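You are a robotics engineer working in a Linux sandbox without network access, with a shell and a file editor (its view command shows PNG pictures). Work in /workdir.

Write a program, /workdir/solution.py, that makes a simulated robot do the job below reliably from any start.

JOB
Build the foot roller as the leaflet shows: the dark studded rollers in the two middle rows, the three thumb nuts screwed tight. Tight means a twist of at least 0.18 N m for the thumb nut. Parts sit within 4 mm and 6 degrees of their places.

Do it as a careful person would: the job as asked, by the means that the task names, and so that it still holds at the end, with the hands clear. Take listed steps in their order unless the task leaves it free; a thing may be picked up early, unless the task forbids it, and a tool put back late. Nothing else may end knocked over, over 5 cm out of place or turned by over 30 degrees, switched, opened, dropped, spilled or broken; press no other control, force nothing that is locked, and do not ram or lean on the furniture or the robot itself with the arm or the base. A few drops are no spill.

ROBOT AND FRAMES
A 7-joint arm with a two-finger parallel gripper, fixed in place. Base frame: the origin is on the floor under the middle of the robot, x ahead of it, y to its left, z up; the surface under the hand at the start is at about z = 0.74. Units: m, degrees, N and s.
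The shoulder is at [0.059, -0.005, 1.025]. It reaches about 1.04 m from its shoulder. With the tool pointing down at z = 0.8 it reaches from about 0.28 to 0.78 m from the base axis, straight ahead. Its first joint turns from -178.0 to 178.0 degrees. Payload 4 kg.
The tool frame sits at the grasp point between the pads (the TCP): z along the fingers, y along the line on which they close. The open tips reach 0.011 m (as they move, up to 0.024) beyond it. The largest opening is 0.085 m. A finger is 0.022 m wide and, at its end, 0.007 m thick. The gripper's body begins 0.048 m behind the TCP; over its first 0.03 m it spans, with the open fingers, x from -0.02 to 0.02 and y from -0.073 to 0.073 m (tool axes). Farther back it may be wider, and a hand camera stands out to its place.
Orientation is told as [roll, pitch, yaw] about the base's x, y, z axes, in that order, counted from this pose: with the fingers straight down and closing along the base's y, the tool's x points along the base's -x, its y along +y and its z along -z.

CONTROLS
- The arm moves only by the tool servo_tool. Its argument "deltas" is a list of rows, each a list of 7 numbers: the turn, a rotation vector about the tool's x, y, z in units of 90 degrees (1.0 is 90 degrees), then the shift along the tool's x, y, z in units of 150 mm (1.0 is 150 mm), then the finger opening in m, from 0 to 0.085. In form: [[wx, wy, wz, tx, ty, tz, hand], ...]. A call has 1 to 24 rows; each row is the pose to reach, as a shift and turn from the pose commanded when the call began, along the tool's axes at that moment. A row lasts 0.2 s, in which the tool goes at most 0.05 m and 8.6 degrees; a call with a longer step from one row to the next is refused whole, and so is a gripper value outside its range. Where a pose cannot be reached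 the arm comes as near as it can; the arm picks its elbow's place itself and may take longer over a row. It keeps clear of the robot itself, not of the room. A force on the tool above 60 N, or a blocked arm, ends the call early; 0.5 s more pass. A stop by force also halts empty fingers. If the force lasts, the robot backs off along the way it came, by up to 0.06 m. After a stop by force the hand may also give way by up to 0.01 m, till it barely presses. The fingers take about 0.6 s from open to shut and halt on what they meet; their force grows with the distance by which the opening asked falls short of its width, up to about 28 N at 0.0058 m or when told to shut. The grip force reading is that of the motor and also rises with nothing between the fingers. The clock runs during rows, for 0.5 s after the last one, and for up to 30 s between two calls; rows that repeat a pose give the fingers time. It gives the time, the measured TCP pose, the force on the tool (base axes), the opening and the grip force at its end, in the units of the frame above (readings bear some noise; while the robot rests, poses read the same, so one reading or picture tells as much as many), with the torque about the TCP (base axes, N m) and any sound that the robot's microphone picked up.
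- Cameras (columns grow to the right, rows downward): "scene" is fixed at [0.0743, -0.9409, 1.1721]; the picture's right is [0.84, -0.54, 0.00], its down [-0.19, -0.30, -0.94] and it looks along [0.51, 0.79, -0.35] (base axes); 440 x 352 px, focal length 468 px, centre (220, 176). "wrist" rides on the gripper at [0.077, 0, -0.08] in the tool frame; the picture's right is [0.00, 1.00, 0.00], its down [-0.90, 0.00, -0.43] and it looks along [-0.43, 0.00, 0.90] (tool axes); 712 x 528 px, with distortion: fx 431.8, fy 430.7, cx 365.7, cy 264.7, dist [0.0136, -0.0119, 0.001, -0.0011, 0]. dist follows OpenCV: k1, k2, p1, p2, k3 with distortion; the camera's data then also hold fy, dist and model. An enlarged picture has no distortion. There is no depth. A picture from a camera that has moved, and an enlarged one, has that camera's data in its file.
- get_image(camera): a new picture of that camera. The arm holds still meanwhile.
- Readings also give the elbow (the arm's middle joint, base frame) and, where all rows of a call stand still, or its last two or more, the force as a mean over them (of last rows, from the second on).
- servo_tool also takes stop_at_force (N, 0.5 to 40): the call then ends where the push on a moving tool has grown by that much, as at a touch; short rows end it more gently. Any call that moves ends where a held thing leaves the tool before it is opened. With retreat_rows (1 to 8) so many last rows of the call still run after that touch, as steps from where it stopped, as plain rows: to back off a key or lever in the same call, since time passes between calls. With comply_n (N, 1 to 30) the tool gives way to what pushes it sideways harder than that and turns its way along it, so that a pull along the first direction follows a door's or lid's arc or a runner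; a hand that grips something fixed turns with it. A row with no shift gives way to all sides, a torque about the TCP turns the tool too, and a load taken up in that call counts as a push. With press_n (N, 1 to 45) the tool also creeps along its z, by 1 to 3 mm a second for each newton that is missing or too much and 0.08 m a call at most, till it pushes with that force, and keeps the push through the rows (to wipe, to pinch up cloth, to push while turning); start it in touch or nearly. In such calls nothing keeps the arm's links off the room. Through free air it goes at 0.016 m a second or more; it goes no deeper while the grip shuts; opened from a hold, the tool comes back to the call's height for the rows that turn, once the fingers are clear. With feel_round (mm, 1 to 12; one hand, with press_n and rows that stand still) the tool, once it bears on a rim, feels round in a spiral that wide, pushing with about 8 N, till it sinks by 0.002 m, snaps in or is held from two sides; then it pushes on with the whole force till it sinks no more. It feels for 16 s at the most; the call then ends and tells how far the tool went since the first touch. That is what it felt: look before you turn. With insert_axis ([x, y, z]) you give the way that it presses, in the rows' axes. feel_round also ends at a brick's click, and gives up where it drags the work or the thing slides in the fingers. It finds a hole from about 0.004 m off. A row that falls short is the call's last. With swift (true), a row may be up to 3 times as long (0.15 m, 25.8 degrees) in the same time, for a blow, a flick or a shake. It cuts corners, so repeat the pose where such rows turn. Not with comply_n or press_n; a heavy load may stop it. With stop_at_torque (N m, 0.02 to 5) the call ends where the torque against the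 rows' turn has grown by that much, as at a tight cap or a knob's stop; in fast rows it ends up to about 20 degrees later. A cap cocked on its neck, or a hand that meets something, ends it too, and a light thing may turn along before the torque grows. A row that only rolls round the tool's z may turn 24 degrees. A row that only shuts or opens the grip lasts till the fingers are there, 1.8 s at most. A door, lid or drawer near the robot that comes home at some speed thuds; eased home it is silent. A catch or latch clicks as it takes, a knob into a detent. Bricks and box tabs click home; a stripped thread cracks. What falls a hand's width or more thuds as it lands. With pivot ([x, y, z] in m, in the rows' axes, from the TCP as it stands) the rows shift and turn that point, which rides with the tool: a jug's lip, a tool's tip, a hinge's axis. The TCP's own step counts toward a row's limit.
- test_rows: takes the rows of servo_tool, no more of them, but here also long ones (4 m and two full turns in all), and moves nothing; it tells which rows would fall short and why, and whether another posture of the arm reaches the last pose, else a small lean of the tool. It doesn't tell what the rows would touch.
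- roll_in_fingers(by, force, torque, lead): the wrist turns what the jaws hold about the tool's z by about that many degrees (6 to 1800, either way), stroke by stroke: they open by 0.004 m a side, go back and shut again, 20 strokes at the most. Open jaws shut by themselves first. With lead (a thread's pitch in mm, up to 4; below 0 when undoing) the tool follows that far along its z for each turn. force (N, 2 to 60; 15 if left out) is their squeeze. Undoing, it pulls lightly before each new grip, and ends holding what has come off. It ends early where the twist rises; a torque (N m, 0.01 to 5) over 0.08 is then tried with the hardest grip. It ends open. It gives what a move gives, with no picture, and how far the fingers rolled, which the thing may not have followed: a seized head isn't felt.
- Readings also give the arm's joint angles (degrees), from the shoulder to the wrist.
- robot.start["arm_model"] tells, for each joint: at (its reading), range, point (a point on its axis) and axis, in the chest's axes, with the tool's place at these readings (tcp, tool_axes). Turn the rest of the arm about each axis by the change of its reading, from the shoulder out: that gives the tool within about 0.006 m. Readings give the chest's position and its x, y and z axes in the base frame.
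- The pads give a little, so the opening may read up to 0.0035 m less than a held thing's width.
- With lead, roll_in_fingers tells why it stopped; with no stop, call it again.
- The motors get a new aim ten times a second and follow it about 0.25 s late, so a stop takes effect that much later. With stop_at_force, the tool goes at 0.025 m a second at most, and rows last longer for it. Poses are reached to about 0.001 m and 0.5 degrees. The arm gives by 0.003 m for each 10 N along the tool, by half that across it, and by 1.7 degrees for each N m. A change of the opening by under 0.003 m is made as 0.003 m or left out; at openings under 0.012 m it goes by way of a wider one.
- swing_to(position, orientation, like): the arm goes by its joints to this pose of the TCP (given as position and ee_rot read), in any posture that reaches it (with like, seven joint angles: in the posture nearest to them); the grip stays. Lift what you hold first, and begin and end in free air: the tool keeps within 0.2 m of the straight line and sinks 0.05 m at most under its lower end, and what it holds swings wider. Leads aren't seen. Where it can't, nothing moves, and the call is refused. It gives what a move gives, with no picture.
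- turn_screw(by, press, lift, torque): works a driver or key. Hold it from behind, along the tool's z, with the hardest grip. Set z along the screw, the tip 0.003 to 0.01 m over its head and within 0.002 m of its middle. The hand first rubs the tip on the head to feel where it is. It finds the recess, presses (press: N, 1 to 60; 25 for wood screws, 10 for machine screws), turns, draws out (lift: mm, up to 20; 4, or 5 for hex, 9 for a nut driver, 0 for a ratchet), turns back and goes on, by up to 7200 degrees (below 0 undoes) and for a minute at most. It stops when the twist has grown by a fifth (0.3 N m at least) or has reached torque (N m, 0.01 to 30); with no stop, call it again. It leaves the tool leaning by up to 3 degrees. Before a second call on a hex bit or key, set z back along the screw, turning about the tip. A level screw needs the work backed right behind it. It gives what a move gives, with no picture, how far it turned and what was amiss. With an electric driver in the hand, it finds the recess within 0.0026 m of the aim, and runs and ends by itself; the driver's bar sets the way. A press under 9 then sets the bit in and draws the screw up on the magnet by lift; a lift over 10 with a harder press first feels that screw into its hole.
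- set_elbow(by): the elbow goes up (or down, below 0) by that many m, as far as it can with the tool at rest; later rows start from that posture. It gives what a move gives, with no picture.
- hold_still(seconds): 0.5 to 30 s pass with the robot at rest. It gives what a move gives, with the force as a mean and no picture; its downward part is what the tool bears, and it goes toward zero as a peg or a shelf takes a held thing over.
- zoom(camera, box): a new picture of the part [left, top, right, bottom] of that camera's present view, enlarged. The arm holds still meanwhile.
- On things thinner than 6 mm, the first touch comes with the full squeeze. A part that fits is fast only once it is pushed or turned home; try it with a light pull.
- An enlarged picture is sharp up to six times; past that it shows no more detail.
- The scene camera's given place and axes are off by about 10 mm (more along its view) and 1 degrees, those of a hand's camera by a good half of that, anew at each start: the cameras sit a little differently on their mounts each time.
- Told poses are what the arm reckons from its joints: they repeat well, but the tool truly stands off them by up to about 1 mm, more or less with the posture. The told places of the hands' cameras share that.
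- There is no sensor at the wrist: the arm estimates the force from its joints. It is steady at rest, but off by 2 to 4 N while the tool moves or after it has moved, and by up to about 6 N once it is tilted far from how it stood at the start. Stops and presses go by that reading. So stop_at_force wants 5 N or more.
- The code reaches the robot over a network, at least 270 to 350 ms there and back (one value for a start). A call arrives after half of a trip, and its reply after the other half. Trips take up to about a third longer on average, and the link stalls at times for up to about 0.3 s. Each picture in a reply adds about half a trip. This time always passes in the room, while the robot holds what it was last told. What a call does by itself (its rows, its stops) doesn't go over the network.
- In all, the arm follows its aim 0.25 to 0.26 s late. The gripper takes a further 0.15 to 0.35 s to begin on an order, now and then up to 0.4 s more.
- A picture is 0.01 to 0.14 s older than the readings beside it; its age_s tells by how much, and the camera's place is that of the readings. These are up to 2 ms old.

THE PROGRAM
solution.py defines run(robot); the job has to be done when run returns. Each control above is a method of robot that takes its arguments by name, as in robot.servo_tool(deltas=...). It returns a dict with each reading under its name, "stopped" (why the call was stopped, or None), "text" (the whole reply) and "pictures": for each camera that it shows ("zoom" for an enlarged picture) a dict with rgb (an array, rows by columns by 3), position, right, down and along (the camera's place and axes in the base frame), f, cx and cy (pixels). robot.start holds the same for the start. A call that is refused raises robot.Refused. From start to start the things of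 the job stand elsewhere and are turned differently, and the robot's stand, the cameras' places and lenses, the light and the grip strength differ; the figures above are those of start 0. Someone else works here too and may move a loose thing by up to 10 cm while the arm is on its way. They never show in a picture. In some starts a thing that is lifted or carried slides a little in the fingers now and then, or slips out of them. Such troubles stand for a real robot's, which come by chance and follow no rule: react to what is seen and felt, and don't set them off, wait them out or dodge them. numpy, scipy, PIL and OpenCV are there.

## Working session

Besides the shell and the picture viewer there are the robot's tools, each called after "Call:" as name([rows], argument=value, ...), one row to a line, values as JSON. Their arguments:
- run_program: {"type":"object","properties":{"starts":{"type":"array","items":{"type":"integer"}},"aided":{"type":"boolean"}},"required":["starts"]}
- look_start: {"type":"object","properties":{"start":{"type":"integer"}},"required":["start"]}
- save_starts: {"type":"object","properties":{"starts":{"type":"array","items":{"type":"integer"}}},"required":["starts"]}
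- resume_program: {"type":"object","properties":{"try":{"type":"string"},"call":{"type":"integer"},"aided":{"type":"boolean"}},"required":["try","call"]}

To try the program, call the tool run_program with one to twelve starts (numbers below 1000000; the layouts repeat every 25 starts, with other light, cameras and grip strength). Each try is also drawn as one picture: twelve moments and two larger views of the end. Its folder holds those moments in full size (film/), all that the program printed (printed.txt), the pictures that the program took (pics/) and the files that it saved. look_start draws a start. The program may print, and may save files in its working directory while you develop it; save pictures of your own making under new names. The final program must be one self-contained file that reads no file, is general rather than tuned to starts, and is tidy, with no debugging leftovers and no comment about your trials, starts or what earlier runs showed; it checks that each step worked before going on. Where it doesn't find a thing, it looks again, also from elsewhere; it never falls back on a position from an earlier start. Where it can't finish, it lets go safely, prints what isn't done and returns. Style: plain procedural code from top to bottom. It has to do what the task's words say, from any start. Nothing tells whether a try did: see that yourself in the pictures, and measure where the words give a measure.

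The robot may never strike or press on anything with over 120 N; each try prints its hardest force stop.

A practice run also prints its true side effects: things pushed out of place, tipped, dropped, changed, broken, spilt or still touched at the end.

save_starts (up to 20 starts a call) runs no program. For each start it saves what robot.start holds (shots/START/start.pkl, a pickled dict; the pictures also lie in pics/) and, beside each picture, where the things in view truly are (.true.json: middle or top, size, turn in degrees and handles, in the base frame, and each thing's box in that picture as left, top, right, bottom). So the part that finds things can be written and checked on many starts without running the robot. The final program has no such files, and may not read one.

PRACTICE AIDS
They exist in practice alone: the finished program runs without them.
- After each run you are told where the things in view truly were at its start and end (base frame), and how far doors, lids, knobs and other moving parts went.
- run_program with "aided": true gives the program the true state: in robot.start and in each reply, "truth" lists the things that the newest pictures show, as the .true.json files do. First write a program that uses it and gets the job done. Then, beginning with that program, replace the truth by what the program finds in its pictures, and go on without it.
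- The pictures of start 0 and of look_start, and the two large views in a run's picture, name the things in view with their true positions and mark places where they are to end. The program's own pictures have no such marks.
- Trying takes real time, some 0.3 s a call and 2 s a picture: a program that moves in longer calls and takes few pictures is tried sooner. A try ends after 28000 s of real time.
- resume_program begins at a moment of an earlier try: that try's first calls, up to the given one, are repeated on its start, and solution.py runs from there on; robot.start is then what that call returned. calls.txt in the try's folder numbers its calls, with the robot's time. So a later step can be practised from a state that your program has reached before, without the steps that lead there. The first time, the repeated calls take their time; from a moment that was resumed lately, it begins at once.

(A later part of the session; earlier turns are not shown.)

```bash
cd /workdir && sed -n 830,1230p solution.py
```

```text
                          for lift in lifts])
        if rooms.min() > least[best] - 1e-5:
            return SimpleNamespace(tool=tools[best], opening=openings[best], number=numbers[best])
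        # The tightest point of this pose is tried on all others at once.
        lift, point = np.unravel_index(rooms.argmin(), rooms.shape)
        same = openings == openings[best]
        there = tools[same, :3] @ np.r_[points[point, :3], 1] + lifts[lift] * upward(tools[same])
        least[same] = np.minimum(least[same], clearances(there, placed) - points[point, 3])
        tools, costs, openings, numbers, least = [values[least > -0.001]
                                                  for values in (tools, costs, openings, numbers, least)]
    return None


def level_like(place):
    """The same place and length direction, with z as far up as it goes."""
    x = place[:3, 0]
    y = np.cross(Z, x) / norm(np.cross(Z, x))
    return pose(place[:3, 3], np.c_[x, y, np.cross(x, y)])


def turnings(kind):
    """The turns that leave a part as it was."""
    if kind == "nut":
        return np.array([pose(axes=turn(yaw * Z)) for yaw in range(0, 360, 3)])
    spins = steps_to(48, 8) if kind in ROLLERS else [0]
    return np.array([pose(axes=turn(yaw * Z) @ turn(spin * X)) for yaw in (0, 180) for spin in spins])


def sideways_lean(tools):
    return np.degrees(np.arcsin(abs(tools[..., 2, 1]).clip(0, 1)))


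def ways_to_hold(part):
    """The frames in which to grip a part, best first, each with the best lean along it and rise of the hand.

    Only the first leads to its seat; the others serve to get it out of where it lies and to turn it over.
    """
    if part.kind in ROLLERS:
        return [(level_like(part.place), 0, 0)]
    if part.kind == "rail":
        on_sides = [(part.place @ pose(axes=turn(roll * X)), 0, RAIL_GRIP.highers[-1]) for roll in (90, -90)]
        return [(part.place, RAIL_GRIP.pitches[0], 0)] + on_sides
    return [(part.place, 0, 0), (part.place @ pose(axes=turn(180 * X)), 45, 0), (pose(part.place[:3, 3]), 0, 0)]


def grip_pose(kind, pitch, along, aside, higher):
    """The tool's pose in a part's frame, and how much of the usual depth of the grip is lost with it."""
    sin, cos = abs(np.sin(np.radians(pitch))) + 1e-9, np.cos(np.radians(pitch))
    height = higher - GRIPS[kind].depth + PAD * (cos + sin)
    if kind == "nut":
        # A nut is met only along its middle, and first by the finger that still stands wide and drawn back.
        back = finger_swing(NUT_GRIP.width + 2 * abs(aside))[1]
        higher = NUT_GRIP.depth + height - min((PAD - back + along * sin) / cos, (PAD - along * cos) / sin)
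    return pose([along, aside, height], attitude(180, pitch)) @ pose((PAD - TIP) * Z), higher


def between_rollers(part):
    """For a nut that has sunk between two rollers, its place in the frame and its way to the middle of their length."""
    x, y, z = carry(inv(S.frame.place), part.place[:3, 3])
    if part.kind == "nut" and abs(x) < ROWS[-1] and abs(y) < WALL_Y and z < AXLE_Z:
        return SimpleNamespace(x=ROW_PITCH * round(x / ROW_PITCH), y=y, to_middle=np.sign(y) * WALL_Y / 2 - y)
    return None


def plan_pinch(sunk):
    """The grasp for such a nut, from which the hand still has to press down; or None.

    Upright fingers ease the rollers apart by their play. Where the hand has no room for that it leans,
    and the fingers' corners reach the nut if that lies midway between the walls.
    """
    over = S.frame.place @ pose([sunk.x, sunk.y, AXLE_Z + PRESS])
    tool = over @ pose(axes=attitude(180)) @ pose(-TIP * Z)
    placed = placed_solids([S.frame] + [one for one in built_parts() if one.kind not in ROLLERS])
    if room([shifted(tool, -PINCH_DEPTH * Z)], hand_skin(PINCH_OPENING), placed) < 0:
        if abs(sunk.to_middle) > PINCH_RANGE:
            return None
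        tool = over @ pose(axes=attitude(180, 45)) @ pose([PAD, 0, -TIP])
    return SimpleNamespace(tool=tool, opening=PINCH_OPENING, firm=False)


def plan_grasp(part):
    """The tool pose and the opening with which to take a part, and whether that grip is firm; or None.

    Beside an obstacle the hand may stand off-centre, opened wider if need be; the closing finger draws the part in.
    """
    if sunk := between_rollers(part):
        return plan_pinch(sunk)
    grip = GRIPS[part.kind]
    choices = [(choice, *grip_pose(part.kind, *choice))
               for choice in product(grip.pitches, grip.alongs, grip.asides, grip.highers)]
    choices = [choice for choice in choices if choice[2] <= grip.highers[-1] + 0.002]
    for rank, (body, best_pitch, best_rise) in enumerate(ways_to_hold(part)):
        bodies = body @ turnings(part.kind)
        tools, costs, openings = [], [], []
        for (pitch, along, aside, _), tool, lost in choices:
            tools.append(bodies @ tool)
            lean = np.degrees(np.arccos(-tools[-1][:, 2, 2].clip(-1, 1)))
            costs.append(abs(pitch - best_pitch) / 20 + (lean - abs(pitch)).clip(0) / 15 + sideways_lean(bodies) / 16
                         + 5 * abs(along) / HALF[part.kind][0] + abs(aside) / 0.005
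                         + abs(max(0, lost) - best_rise) / 0.0015)
            openings.append(np.full(len(bodies), grip.opening + 2 * max(0, abs(aside) - LEEWAY)))
        plan = cheapest(*map(np.concatenate, (tools, costs, openings)), surroundings(part), grip.width)
        if plan:
            plan.firm = rank == 0 and choices[plan.number // len(bodies)][2] <= FIRM_LOSS
            return plan
    return None


def plan_drag(part):
    """The pose that holds the shut fingertips just over a part, and the way to draw it to a freer spot; or None.

    A part that slides is touched behind its middle, so that it does not tip.
    """
    points, placed = carry(part.place, skin(part.solids[0], 0.004)), placed_solids(surroundings(part))
    ways = turn(np.arange(0, 360, 2)[:, None] * Z) @ X * max(0.025, 0.6 * HALF[part.kind][0])
    rooms = np.array([[distances(points + share * way, placed) for share in (0.3, 0.6, 1)] for way in ways])
    way = ways[(rooms[:, -1].clip(0, 0.02).mean(1) + 2 * rooms.min((1, 2)).clip(None, 0) - ways[:, 0] / 100).argmax()]
    if sunk := between_rollers(part):
        way = S.frame.place[:3, 1] * np.copysign(max(STROKE, 0.85 * abs(sunk.to_middle)), sunk.to_middle)
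    rolls = part.kind in ROLLERS or part.kind == "nut" and (bool(sunk) or abs(part.place[2, 2]) < 0.95)
    aim = part.place[:3, 3] - (0 if rolls else 0.005) * way / norm(way)
    top = points[(points[:, 2] - 0.2 * norm((points - aim)[:, :2], axis=1)).argmax()]
    leans = [(0, 0)] + list(product((10, 20, 35, 50, 60), range(0, 360, 30)))
    choices = list(product(heading(way) + np.arange(0, 360, 30), leans, steps_to(0.008, 0.004), steps_to(0.006, 0.003)))
    tools = np.array([pose(top + 0.004 * Z, attitude(yaw, *lean)) @ pose([x, y, -TIP]) for yaw, lean, x, y in choices])
    costs = np.array([lean[0] / 10 + np.hypot(x, y) / 0.004 for _, lean, x, y in choices])
    costs += 2 * abs(tools[:, :3, 1] @ way) / norm(way) + (sideways_lean(tools) - 50).clip(0)
    met = [SimpleNamespace(place=shifted(one.place, -way), solids=one.solids) for one in surroundings(part)]
    for things in (surroundings() + met, surroundings()):
        if plan := cheapest(tools, costs, np.zeros(len(tools)), things):
            return SimpleNamespace(tool=plan.tool, way=way, rolls=rolls)
    return None


def plan_seating(seat):
    """The tool pose that brings the held part into its seat, or None."""
    tools = seat @ turnings(S.held.kind) @ inv(S.held.place)
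    grip = GRIPS[S.held.kind]
    return cheapest(tools, sideways_lean(tools) / 16, np.full(len(tools), grip.opening), surroundings(), grip.width)


# ---------------------------------------------------------------- finding things

def view_middle(view, height):
    camera = view.tool @ S.mount
    return camera[:3, 3] + camera[:3, 2] * (height - camera[2, 3]) / camera[2, 2]


def on_table(place):
    """The level pose on the table nearest to a frame's, taking the half turn that points away from the robot."""
    return pose([*place[:2, 3], TABLE], turn(nearest_angle(2 * heading(place[:3, 0]), 0) / 2 * Z))


def rise():
    """Lifts the hand clear of everything and brings it to the middle of the table."""
    goal = pose([OVERVIEW[0][0], OVERVIEW[0][1], OVERVIEW_Z], attitude(180, OVERVIEW[0][2]))
    if S.frame and S.tool[2, 3] < OVERVIEW_Z - 0.01:
        travel(pose(goal[:3, 3], S.tool[:3, :3]))
    move(shifted(S.tool, max(0, OVERVIEW_Z - S.tool[2, 3]) * Z))
    swing(goal)


def overview(aside=0.0):
    """Pictures of the whole table from above."""
    rise()
    set_fingers(OPEN)
    views = []
    for x, y, lean in OVERVIEW:
        move(pose([x - abs(aside) / 2, y + aside, OVERVIEW_Z], attitude(180, lean)))
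        views.append(look())
    rise()
    return views


def find_frame(views):
    """The view that shows the frame best and the frame as it shows there, or None."""
    found = []
    for view in views:
        known = [S.frame.place] if S.frame else []
        for guess in known + spot(view, "frame", view_middle(view, TABLE), 0.33, 0.003)[:3]:
            seen = fit([view], "frame", on_table(guess), (0.01, 0.01, 0.01, 1, 1, 3), reaches=(8, 6, 4, 3, 2, 2))
            if seen.match > 0.4 and seen.share > 0.25:
                found.append((view, seen))
    return max(found, key=lambda pair: pair[1].match * pair[1].share ** 0.25, default=None)


def solve_mount(given, sightings):
    """Sets the camera's mount, the frame's place and the joints' offsets to suit every sighting. Gives the misfit."""
    def places(unknowns):
        return given @ small_move(unknowns[:6]), S.frame.place @ small_move([*unknowns[6:8], 0, 0, 0, unknowns[8]])

    def errors(unknowns):
        mount, frame = places(unknowns)
        found = [unknowns[:3] / 0.008, unknowns[3:6] / 0.012, unknowns[9:] / 0.1]
        for view, seen in sightings:
            off = inv(frame) @ true_pose(view.reply, unknowns[9:]) @ mount @ seen
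            found += [off[:3, 3] / 0.0005, Rotation.from_matrix(off[:3, :3]).as_rotvec() / 0.003]
        return np.concatenate(found)

    result = least_squares(errors, np.zeros(16), x_scale=[0.01] * 9 + [0.1] * 7, loss="soft_l1")
    (S.mount, S.frame.place), S.offsets = places(result.x), result.x[9:]
    return np.sqrt(np.mean(result.fun[13:] ** 2))


def sight_frame(view):
    """The frame's pose to the camera in a picture, or None."""
    view.tool = true_pose(view.reply, S.offsets)
    places = around(S.frame.place, *[steps_to(0.016, 0.001)] * 2, steps_to(0.006, 0.006), [0], [0], [0])
    seen = fit([view], "frame", best_of([view], "frame", places), (0.005, 0.005, 0.005, 1, 1, 1))
    return inv(view.tool @ S.mount) @ seen.place if seen.match > 0.5 else None


def calibrate(view, seen):
    """Finds how the camera truly sits on the hand by looking at the frame from several sides."""
    given, views = S.mount, [view]
    S.frame = thing("frame", on_table(seen.place))
    solve_mount(given, [(view, inv(view.tool @ S.mount) @ seen.place)])
    for x, y, z, yaw, lean, toward in FRAME_VIEWS:
        move(shifted(pose([x, y, z], attitude(yaw, lean, toward)), S.frame.place[:3, 3]))
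        views.append(look())
        sightings = [(view, seen) for view in views if (seen := sight_frame(view)) is not None]
        misfit = solve_mount(given, sightings) if sightings else np.inf
    if len(sightings) < len(FRAME_VIEWS) or misfit > 2:
        S.mount, S.offsets, S.frame = given, 0, None
        return False
    S.doubt = 0.001
    return True


def find_leaflet(views):
    """The leaflet, which stands behind the frame, or None."""
    behind = pose(S.frame.place[:3, 3] + (WALL_END + FOOT_X + 0.05) * X)
    places = around(behind, steps_to(0.05, 0.003), steps_to(0.075, 0.003), [0], [0], [0], steps_to(6, 1))
    views = sorted(views, key=lambda view: -seen_edges(view, "leaflet", behind, ())[1])[:3]
    guesses = [best_of([view], "leaflet", places) for view in views]
    for view in views:
        guesses += [fit([view], "leaflet", guess, (0.003, 0.003, 1e-4, 0.01, 0.01, 1)).place for guess in guesses[:3]]
    matches = [np.mean([agreement(view, seen_edges(view, "leaflet", guess, ())[0], [guess])[0] for view in views])
               for guess in guesses]
    return thing("leaflet", guesses[np.argmax(matches)]) if max(matches) > 0.2 else None


def find_trays(views):
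    """The green trays, each measured in the picture taken most nearly from above it."""
    found, cell = [], 0.001
    for view in views:
        grid, pixels, free = level_grid(view, view_middle(view, TABLE + TRAY_TOP), 0.33, cell, ())
        green = (sample(tinted(view, "tray"), pixels) * free > 0.5).astype(np.uint8)
        green = cv2.morphologyEx(green, cv2.MORPH_OPEN, np.ones((3, 3)))
        for contour in cv2.findContours(green, cv2.RETR_EXTERNAL, cv2.CHAIN_APPROX_SIMPLE)[0]:
            middle, size, yaw = cv2.minAreaRect(contour)
            size, yaw = size[::1 - 2 * (round(yaw / 90) % 2)], yaw - 90 * round(yaw / 90)
            if 0.24 < min(size) * cell and max(size) * cell < 0.32:
                place = pose([*grid[0, 0, :2] + np.array(middle) * cell, TABLE], turn(yaw * Z))
                found.append((norm((place[:3, 3] - eye_of(view))[:2]), tray(place, *(np.array(size) + 1) * cell / 2)))
    trays = []
    for _, one in sorted(found, key=lambda pair: pair[0]):
        if all(gap(one.place, other.place)[0] > 0.15 for other in trays):
            trays.append(one)
    return trays


def resting_height(kind, point):
    """The height of the middle of such a part where it lies level there."""
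    for one in S.fixtures:
        if one.kind == "tray" and (abs(carry(inv(one.place), point)[:2]) < one.half).all():
            return TABLE + HALF[kind][2] + (TRAY_CLEATS if kind == "rail" else TRAY_FLOOR)
    return TABLE + HALF[kind][2]


def at_height(view, place, height):
    """The place moved along the line of sight to that height."""
    ray = place[:3, 3] - eye_of(view)
    return shifted(place, ray * (height - place[2, 3]) / ray[2])


def screens():
    """The large things that may hide a part."""
    return [one for one in S.fixtures + [S.frame] + built_parts() if one.kind != "tray"]


def bulk(things):
    """The solids of these things without their pins and studs."""
    return [solid for solid in placed_solids(things) if solid[2] is None or solid[1][1] > PIN + 1e-6]


def judge(views, kind, guess, spread, reaches=REACHES):
    """Fits a loose part and scores it by shape, colour and room. Its merit is that score, or zero if it is unlikely."""
    seen = fit(views, kind, guess, spread, screens(), reaches)
    colour, ribbing = surface(views, seen)
    sunk = -clearances(carry(seen.place, skin(seen.solids[0], 0.006)), bulk(screens())).min()
    seen.score = seen.match * colour * seen.share ** 0.5 / (1 + (max(0, sunk - 0.002) / 0.006) ** 2)
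    likely = seen.match > 0.3 and seen.share > 0.35 and colour > 0.6 and (kind not in ROLLERS or ribbing > RIBBING)
    seen.merit = seen.score * likely
    return seen


def overlap(a, others):
    """Whether the core of a part lies within one of these things."""
    core = carry(a.place, steps_to(HALF[a.kind][0] - 0.009, 0.004)[:, None] * X)
    return clearances(core, bulk(others)).min() < min(HALF[a.kind]) / 3


def level_parts(view, kind, middle, span, cell):
    """What may be parts of a kind that lie level on the table or in a tray, each with its merit."""
    return [judge([view], kind, at_height(view, guess, resting_height(kind, guess[:3, 3])), LEVEL_SPREAD)
            for guess in spot(view, kind, middle, span, cell, screens()[:1])[:16]]


def missing(kind):
    return sum(step[0] == kind for step in STEPS) - sum(part.kind == kind for part in S.built + S.loose)


def admit(found):
    """Adds the best of these finds to the loose parts, as long as some are missing."""
    for one in sorted(found, key=lambda one: -one.merit):
        if one.merit > 0 and missing(one.kind) and not overlap(one, [S.frame] + built_parts() + S.loose):
            S.loose.append(one)


def learn_colours(views):
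    """Notes the colours that the rollers have in this light."""
    for kind in ROLLERS:
        bins = [colour_bins(view)[ndimage.binary_erosion(silhouette(view, one), iterations=3)]
                for view, one in product(views, S.loose)
                if one.kind == kind and in_sight(view, carry(one.place, skin(one.solids[0], 0.02)), screens()).all()]
        if bins and kind not in S.palettes:
            S.palettes[kind] = histogram(np.concatenate(bins))


def survey(aside):
    """Looks over the table and notes where everything is. Gives the pictures, or none without frame or leaflet."""
    views = overview(aside)
    if not S.fixtures:
        S.table_tint = np.median([view.tints[:300:4, ::4] for view in views[-3:]], (0, 1, 2))
    sighting = find_frame(views)
    if S.frame is None:
        if not (sighting and calibrate(*sighting)):
            return []
        for view in views:
            view.tool = true_pose(view.reply, S.offsets)
    elif sighting and not near(on_table(sighting[1].place), S.frame.place, 0.003, 1):
        S.frame.place = on_table(sighting[1].place)
    leaflet = S.fixtures[0] if S.fixtures else find_leaflet(views)
    if leaflet is None:
        return []
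    S.fixtures, S.loose = [leaflet] + find_trays(views), []
    admit([one for view, kind in product(views, GRIPS) if missing(kind)
           for one in level_parts(view, kind, view_middle(view, TABLE + TRAY_FLOOR + HALF[kind][2]), 0.36, 0.002)])
    learn_colours(views)
    return views


def close_views(point):
    """Pictures of a spot from three sides."""
    rolls = np.array([pose(axes=turn(roll * Z)) for roll in range(0, 360, 30)])
    ways = np.array([turn(side * Z) @ turn(lean * Y) for side in range(0, 360, 30) for lean in (10, 22, 35, 50)])
    cameras = np.array([pose(point, way @ FINGERS_DOWN) for way in ways])[:, None] @ rolls
    tools = (cameras @ pose([0, 0.025, -VIEW_DISTANCE]) @ inv(S.mount)).reshape(-1, 4, 4)
    views = []
    for side in (180, 60, -60):
        costs = 20 * norm(ways[:, :, 2] - turn(side * Z) @ turn(22 * Y) @ Z, axis=1)
        plan = cheapest(tools, costs.repeat(len(rolls)), np.full(len(tools), OPEN), surroundings())
        if plan and travel(plan.tool, OPEN):
            views.append(look())
    return views


def evidence(views, kind, points):
    """How strongly the pictures show a part not yet known at each of these points: from -1 to 1."""
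    known = S.fixtures[:1] + [one for one in built_parts() + S.loose if one.kind == kind]
    votes = np.zeros((len(views), len(points)))
    for view, row in zip(views, votes):
        image = 2 * likeness(view, kind) - 1
        for one in known:
            image[ndimage.binary_dilation(silhouette(view, one), iterations=2) & (image > 0)] = 0
        image = cv2.GaussianBlur(image, (0, 0), 0.5 * min(HALF[kind]) * view.lens[0, 0] / (eye_of(view)[2] - TABLE))
        row[:] = ndimage.map_coordinates(image, project(view, points).T[::-1], order=0)
    likely = np.flatnonzero(votes.max(0) > 0)
    if len(likely):
        votes[:, likely] *= [in_sight(view, points[likely], screens()) for view in views]
        votes[:, likely[clearances(points[likely], bulk(surroundings())) < min(HALF[kind]) - 0.005]] = -1
    return votes.sum(0) / (0.5 + (abs(votes) > 1e-6).sum(0))


def suspects(views, kind, low, high, cell):
    """The likeliest places between two corners for a part that lies in any way, best first."""
    grid = np.stack(np.meshgrid(*map(np.arange, low, high, [cell] * 3), indexing="ij"), -1)
    half = HALF[kind][0] - 0.009
    border = int(half / cell) + 2
    field = np.pad(evidence(views, kind, grid.reshape(-1, 3)).reshape(grid.shape[:3]), border)
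    field[:, :, :border] = -1
    step = np.degrees(cell / half)
    ways = around(pose(), [0], [0], [0], [0], [0], np.arange(0, 180, step))[:, None] @ around(
        pose(), [0], [0], [0], [0], steps_to(min(45, np.degrees(0.04 / half)), step), [0])
    ways = ways.reshape(-1, 4, 4)[:1 if kind == "nut" else None]
    cores = np.rint(ways[:, None, :3, 0] * steps_to(half, half / 5)[:, None] / cell).astype(int)
    strides = np.array(field.strides) // field.itemsize
    middles = np.argsort(-field.ravel())[:min(2000, (field > 0).sum())]
    scores = np.array([field.ravel()[middle + cores @ strides].mean(1) for middle in middles]).reshape(-1, len(ways))
    points = low + cell * (np.transpose(np.unravel_index(middles, field.shape)) - border)
```

```bash
cd /workdir && sed -n 1230,1600p solution.py
```

```text
    points = low + cell * (np.transpose(np.unravel_index(middles, field.shape)) - border)
    found = []
    for best in np.argsort(2 * points[:, 2] - scores.max(1)):
        one = thing(kind, shifted(ways[scores[best].argmax()], points[best]))
        if len(found) < 4 and scores[best].max() > 0.05 and not overlap(one, found):
            found.append(one)
    return found


def settle(views, guess):
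    """Fits a part that lies in any way, from a rough guess. Gives the best few fits."""
    kind, half = guess.kind, HALF[guess.kind][0]
    if kind == "nut":
        places = [pose(guess.place[:3, 3], turn(side * Z) @ turn(tilt * Y)) for tilt in range(0, 181, 30)
                  for side in np.arange(0, 360, 360 / round(1 + 11 * np.sin(np.radians(tilt))))]
        places = [best_of(views, kind, around(place, *[steps_to(0.009, 0.0015)] * 3, [0], [0], [0]), screens())
                  for place in places]
    else:
        places, angle = [], np.degrees(0.0015 / half)
        for roll in range(-60, 91, 30) if kind == "rail" else [0]:
            place = guess.place @ pose(axes=turn(roll * X))
            for _ in range(2):
                place = best_of(views, kind, around(place, steps_to(0.015, 0.003), steps_to(0.0045, 0.0015),
                                                    steps_to(0.009, 0.003), [0], steps_to(6 * angle, 2 * angle),
                                                    steps_to(3 * angle, angle)), screens(), blur=2.5)
            places.append(best_of(views, kind, around(place, steps_to(0.03, 0.0015), *[steps_to(0.001, 0.001)] * 2,
                                                      [0], [0], [0]), screens()))
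    found = [judge(views, kind, place, FREE_SPREAD[kind], (5, 3)) for place in places]
    return [judge(views, kind, one.place, FREE_SPREAD[kind]) for one in sorted(found, key=lambda one: -one.score)[:4]]


def examine(kind, point):
    """Looks closely round a spot for parts of a kind, however they lie."""
    point = np.r_[point[:2], TABLE + 0.035]
    views = close_views(point)
    if len(views) < 2:
        return
    seen = fit(views, "frame", S.frame.place, (0.002, 0.002, 0.0005, 0.1, 0.1, 0.7))
    if seen.match > 0.35 and seen.share > 0.3:
        S.frame.place = seen.place
    for guess in suspects(views, kind, point - (0.15, 0.15, 0.029), point + (0.15, 0.15, 0.055), 0.004):
        if missing(kind) and not overlap(guess, S.loose):
            admit(settle(views, guess))


def take_stock(kind, point, aside):
    """Finds out anew where things are. Parts of this kind that have moved are looked at closely, first near a point."""
    before = S.loose
    views = survey(aside)
    moved = [one for one in S.loose if one.kind == kind and all(gap(one.place, old.place)[0] > 0.004 for old in before)]
    S.loose = [one for one in S.loose if not any(one is other for other in moved)]
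    points = [one.place[:3, 3] for one in suspects(views, kind, *WORK_SPACE, 0.007)[:3] + moved] + [point]
    for number, point in enumerate(points):
        if missing(kind) and all(norm((point - other)[:2]) > 0.05 for other in points[:number]):
            examine(kind, point)
    admit(moved)


# ---------------------------------------------------------------- the steps

def holding():
    return S.held is not None and S.width > 0.012


def in_fingers(kind, place):
    """A part in the tool frame once the jaws have centred and squared it."""
    x, z = place[:3, 0] * (1, 0, 1), place[:3, 2] * (1, 0, 1)
    if kind == "nut":
        x, z = (np.cross(-Y, z), z) if S.width > 0.021 else (X, Y * np.sign(place[1, 2]))
    elif kind == "rail" and abs(place[1, 2]) > 0.7:
        z = Y
    else:
        z = np.cross(x, Y) * -np.sign(x[0])
    x, z = x / norm(x), z / norm(z)
    return thing(kind, pose(place[:3, 3] * (1, 0, 1), np.c_[x, np.cross(z, x), z]))


def straighten():
    """Brings the arm back to its usual posture if it has drifted from it."""
    if abs(S.joints[2]) > 40 or abs(S.joints[4]) > 60 or S.joints[5] < 0:
        rise()


def see_again(part):
    """Finds a loose part again from close by; it may have been moved. Tells whether it is there, or hidden."""
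    view = look()
    kind, point = part.kind, part.place[:3, 3]
    level = abs(point[2] - resting_height(kind, point)) < 0.002 and part.place[2, 2] > 0.99
    same = judge([view], kind, part.place, LEVEL_SPREAD if level else np.divide(FREE_SPREAD[kind], 3))
    found = level_parts(view, kind, np.r_[point[:2], resting_height(kind, point)], 0.2, 0.001) if level else []
    others = [one for one in built_parts() + S.loose if one is not part] + [S.frame]
    best = max([same] + [one for one in found if not overlap(one, others)], key=lambda one: one.merit)
    if best.merit > 0:
        unmoved = gap(same.place, part.place)[0] < 0.004 and same.merit > 0.8 * best.merit
        part.place = (same if unmoved else best).place
    return best.merit > 0 or bool(between_rollers(part)) or seen_edges(view, kind, part.place, screens())[1] < 0.5


def reach_for(part, grasp):
    """Brings the open fingers round a loose part. Gives the grasp as it was last planned, or None."""
    for _ in range(4):
        planned_for = part.place
        if not (travel(raised(grasp.tool, LOOK_UP), grasp.opening) and see_again(part)):
            break
        better = grasp if near(part.place, planned_for, 0.0008, 2) else plan_grasp(part)
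        if better is None:
            break
        grasp = better
        if near(raised(grasp.tool, LOOK_UP), S.tool, 0.006, 8) and grasp.opening == S.opening:
            align(raised(grasp.tool, LOOK_UP))
            move(grasp.tool, step=0.005, touch=7)
            if gap(S.tool, grasp.tool)[0] < 0.004 and (between_rollers(part) or align(grasp.tool)):
                return grasp
            move(raised(S.tool, LOOK_UP))
            break
    S.missed.append(grasp.tool)
    return None


def pick(part, grasp):
    """Takes a loose part. Tells whether the fingers hold it firmly enough to build it in."""
    grasp = reach_for(part, grasp)
    S.loose = [one for one in S.loose if one is not part]
    if grasp is None:
        return False
    if between_rollers(part):
        move(shifted(grasp.tool, -PINCH_DEPTH * Z), step=0.002)
    set_fingers(0)
    S.held = in_fingers(part.kind, inv(S.tool) @ part.place)
    if not holding():
        S.missed.append(grasp.tool)
        return False
    lift = max(LOOK_UP, GRIPS[part.kind].hover)
    return move(shifted(S.tool, lift * Z), step=0.015) and holding() and grasp.firm


def drag(part):
    """Draws a part that the fingers have no room to grip to a freer spot, with the fingertips resting on it.

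    A round part rolls half as far as they go, so it is taken along in short strokes that keep it under them.
    """
    plan = plan_drag(part)
    if not (plan and travel(shifted(plan.tool, LOOK_UP * Z), OPEN / 10)):
        return
    set_fingers(0)
    strokes = round(norm(plan.way) / STROKE) if plan.rolls else 1
    for start in np.arange(strokes) / strokes:
        if not move(shifted(plan.tool, start * plan.way), step=0.005, touch=7):
            break
        move(shifted(S.tool, -0.008 * Z), step=0.002, touch=6)
        move(shifted(S.tool, -PRESS * Z), step=0.002)
        move(shifted(S.tool, (2 / strokes if plan.rolls else 1) * plan.way), step=0.004, touch=20)
        move(shifted(S.tool, 0.012 * Z), step=0.004)
    move(shifted(S.tool, LOOK_UP * Z), step=0.01)


def release():
    """Opens the fingers a little and draws them up."""
    opening = GRIPS[S.held.kind].opening
    S.held = None
    set_fingers(opening)
    move(raised(S.tool, LOOK_UP), step=0.01)


def see_held(view):
    """Finds where the part now sits in the fingers; it may have slid."""
    kind, guess = S.held.kind, view.tool @ S.held.place
    seen = fit([view], kind, guess, (0.001, 0.0006, 0.0005, 0.3, 0.7, 0.3))
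    places = around(guess, steps_to(0.02, 0.001), [0], steps_to(0.012, 0.002), [0], steps_to(24, 3), [0])
    slid = fit([view], kind, best_of([view], kind, places), (0.003, 0.0006, 0.003, 0.3, 3, 0.3))
    if slid.match > seen.match + 0.04:
        seen = slid
    if seen.match > 0.25:
        S.held.place = inv(view.tool) @ seen.place
    return seen.match > 0.25


def see_frame(view, *others):
    """Finds the frame, with what is built into it, as it shows from here behind these things."""
    spread = (0.002, 0.002, 0.0006, 0.15, 0.15, 0.7)
    guess = on_table(S.frame.place)
    seen = fit([view], "frame", guess, spread, others)
    places = around(guess, *[steps_to(0.012, 0.001)] * 2, [0], [0], [0], steps_to(3, 1))
    pushed = fit([view], "frame", best_of([view], "frame", places, others), spread, others)
    if pushed.match > seen.match + 0.04:
        seen = pushed
    if seen.match > 0.3:
        S.frame.place = seen.place
    return seen.match > 0.3


def insert(seat):
    """Sets the held part into its seat, or a little to one side if it catches. Tells whether it went right down."""
    hover = GRIPS[S.held.kind].hover * Z
    aims = [shifted(seat, NUDGE * way) for way in (0 * X, X, -X, Y, -Y)]
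    plan = plan_seating(S.frame.place @ seat)
    for _ in range(9):
        if plan is None or not travel(shifted(plan.tool, hover)) or not holding():
            return False
        view = look()
        if not (holding() and see_held(view) and see_frame(view, thing(S.held.kind, S.tool @ S.held.place))):
            return False
        plan = plan_seating(S.frame.place @ aims[0])
        if plan is None or not near(shifted(plan.tool, hover), S.tool, 0.005, 4):
            continue
        align(shifted(plan.tool, hover))
        if holding():
            move(shifted(plan.tool, -0.001 * Z), step=0.004, touch=6)
        if not holding():
            return False
        move(shifted(S.tool, -PRESS * Z), step=0.002)
        proud = S.tool[2, 3] - plan.tool[2, 3]
        move(shifted(S.tool, PRESS / 2 * Z))
        if proud < 0.002:
            return holding()
        down, is_nut = S.tool, S.held.kind == "nut"
        if not move(shifted(down, hover - proud * Z), step=0.005, touch=8 * is_nut):
            # A nut that resists a light pull is on its thread after all.
            return is_nut and holding() and move(down, step=0.002)
        aims = aims[1:] + aims[:1]
    return False


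def lies_in(part, seat, slack=0.0):
    """Whether a part lies in that seat, or no more than the slack above it."""
    off = inv(S.frame.place @ seat) @ part.place
    straight = off[2, 2] > 0.95 if part.kind == "nut" else abs(off[0, 0]) > 0.996
    unrolled = part.kind != "rail" or abs(off[2, 2]) > 0.95
    return abs(off[:2, 3]).max() < 0.0035 and -0.0035 < off[2, 3] < 0.0035 + slack and straight and unrolled


def sits_right(kind, seat):
    """Looks whether a part that has been let go lies in its seat."""
    view = look()
    see_frame(view, thing(kind, S.frame.place @ seat))
    seen = fit([view], kind, S.frame.place @ seat, (0.002, 0.002, 0.002, 2, 2, 2), [S.frame], reaches=(10, 6, 4, 3, 2))
    return seen.match > 0.25 and surface([view], seen)[0] > 0.6 and lies_in(seen, seat)


def twist(point, by, torque):
    """Turns the nut with the tool at that point. Tells whether the twist rose to that torque."""
    if not align(pose(point, attitude(S.yaw))):
        return False
    try:
        reply = S.robot.roll_in_fingers(by=by, force=15, torque=torque, lead=NUT_LEAD)
    except S.robot.Refused:
        return False
    read(reply, reply["joint angles"][-1] - S.joints[-1])
    S.opening = round(S.width, 3)
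    return "torque asked" in (reply["stopped"] or "")


def tighten(seat):
    """Screws the nut that sits on a stud down and as tight as asked or as the grip allows. Tells whether it is down."""
    straighten()
    point = carry(S.frame.place @ seat, (TIP - 0.002) * Z)
    grip = pose(point, attitude(easy_yaw(point)))
    if not (travel(raised(grip, LOOK_UP), NUT_GRIP.opening) and see_frame(look())):
        return False
    grip[:3, 3] = point = carry(S.frame.place @ seat, (TIP - 0.002) * Z)
    align(raised(grip, LOOK_UP))
    move(grip, step=0.005, touch=7)
    snug = near(S.tool, grip, 0.004, 3) and any(twist(point, 720, SNUG_TORQUE) for _ in range(5))
    if snug and not any(twist(point, 45, torque) for torque in TIGHT_TORQUES):
        S.undone.append("a thumb nut is screwed down, but the fingers slip on it before it feels tight")
    set_fingers(max(S.opening, NUT_GRIP.opening))
    move(raised(S.tool, LOOK_UP), step=0.01)
    return snug


def rests():
    """The ways in which the held part may be set down, best first: each with the height of its middle."""
    kind, as_held = S.held.kind, pose(axes=(S.tool @ S.held.place)[:3, :3])
    ways = [pose(HALF[kind][2] * Z, turn(yaw * Z)) for yaw in (90, 45, 135)]
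    if kind == "nut":
        ways += [pose((KNURL + 0.005) * Z, turn(yaw * Z) @ turn(90 * Y)) for yaw in (90, -90, 0, 180)]
    if kind == "rail":
        # Set on its edge just past its balance, a rail that lay on its side tips upright.
        ways += [pose(0.0175 * Z, turn(yaw * Z) @ turn(roll * X)) for yaw in (90, 45, 135) for roll in (33, -33)]
    return ways + [shifted(as_held, (0.003 - carry(as_held, skin(solids(kind)[0], 0.01))[:, 2].min()) * Z)]


def put_aside():
    """Sets what the fingers hold down on a free spot of the table and lets go."""
    if holding():
        placed = placed_solids(surroundings())
        spots = [np.array([x, y, TABLE]) for x in (0.43, 0.39) for y in S.frame.place[1, 3] + steps_to(0.3, 0.05)]
        spots.sort(key=lambda point: norm(point - S.tool[:3, 3]))
        for way, point in product(rests(), spots):
            rest = shifted(way, point)
            free = distances(carry(rest, skin(solids(S.held.kind)[0], 0.01)), placed).min() > 0.03
            plan = plan_seating(rest) if free else None
            if plan and travel(shifted(plan.tool, LOOK_UP / 2 * Z)):
                move(shifted(plan.tool, -0.012 * Z), step=0.004, touch=6)
                break
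            if not holding():
                break
    if S.held:
        release()


def build_in(steps):
    """Does one of these steps, which all take the same kind of part. Gives the step that is done, or None."""
    kind = steps[0].kind
    slack = NUT_TRAVEL * (kind == "nut")
    parts = [one for one in S.loose if one.kind == kind]
    part, step = next(((part, step) for part, step in product(parts, steps) if lies_in(part, step.seat, slack)),
                      (None, steps[0]))
    if part:
        S.loose = [one for one in S.loose if one is not part]
    else:
        # What lies on top of something goes first, then what is nearest.
        parts.sort(key=lambda one: (one.place[2, 3] < resting_height(kind, one.place[:3, 3]) + 0.004,
                                    gap(one.place, S.frame.place @ step.seat)[0]))
        straighten()
        part, grasp = next(((part, grasp) for part in parts if (grasp := plan_grasp(part))), (None, None))
        if parts and (part is None or len(S.missed) > 2):
            S.missed = []
            return drag(part or parts[0])
        if not (part and pick(part, grasp) and insert(shifted(step.seat, slack * Z))):
            return None
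        release()
        if kind != "nut":
            return step if sits_right(kind, step.seat) else None
    return step if kind != "nut" or tighten(step.seat) and sits_right(kind, step.seat) else None


def work_through(steps):
    """Does the steps kind by kind, taking stock anew after each mishap. Gives those that are left."""
    failures = 0
    while steps and failures < ATTEMPTS:
        done = build_in([step for step in steps if step.kind == steps[0].kind])
        if done:
            S.built, S.missed = S.built + [done], []
            steps, failures = [step for step in steps if step is not done], 0
        else:
            put_aside()
            take_stock(steps[0].kind, S.tool[:3, 3], ASIDES[failures % len(ASIDES)])
            failures += 1
    return steps


def run(robot):
    S.robot, S.arm, S.offsets, S.opening, S.held = robot, robot.start["arm_model"], 0, OPEN, None
    S.yaw = easy_yaw(np.array(robot.start["position"])) + robot.start["joint angles"][-1]
    read(robot.start)

    # How the camera sits on the hand, by how much that may be off, and the rollers' colours once they are seen.
    camera = robot.start["pictures"]["wrist"]
    S.mount = inv(S.tool) @ pose(camera["position"], np.c_[camera["right"], camera["down"], camera["along"]])
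    S.doubt, S.palettes = 0.006, {}

    # The frame, the leaflet and trays, the loose parts, the steps done, the grasps that failed, and what is amiss.
    S.frame, S.fixtures, S.loose, S.built, S.missed, S.undone = None, [], [], [], [], []

    steps = [SimpleNamespace(kind=kind, seat=pose(place, turn(yaw * Z))) for kind, place, yaw in STEPS]
    if any(survey(aside) for aside in ASIDES):
        steps = work_through(steps)
    else:
        S.undone.append("the frame and its leaflet were not found")
    rise()
    for kind, name in NAMES.items():
        if count := sum(step.kind == kind for step in steps):
            S.undone.append(f"{count} x {name} not in place")
    print("Not done: " + "; ".join(S.undone) + "." if S.undone else "The foot roller is built.")
```

```bash
cd /workdir && cp solution.py tmp/solution_v4.py && rm -rf src_v4 && cp -r src src_v4 && md5sum solution.py && python -m pyflakes solution.py 2>&1 | head
```

```text
063bc131a265173872bb6a3d8f7f856b  solution.py
python3.13: No module named pyflakes
```

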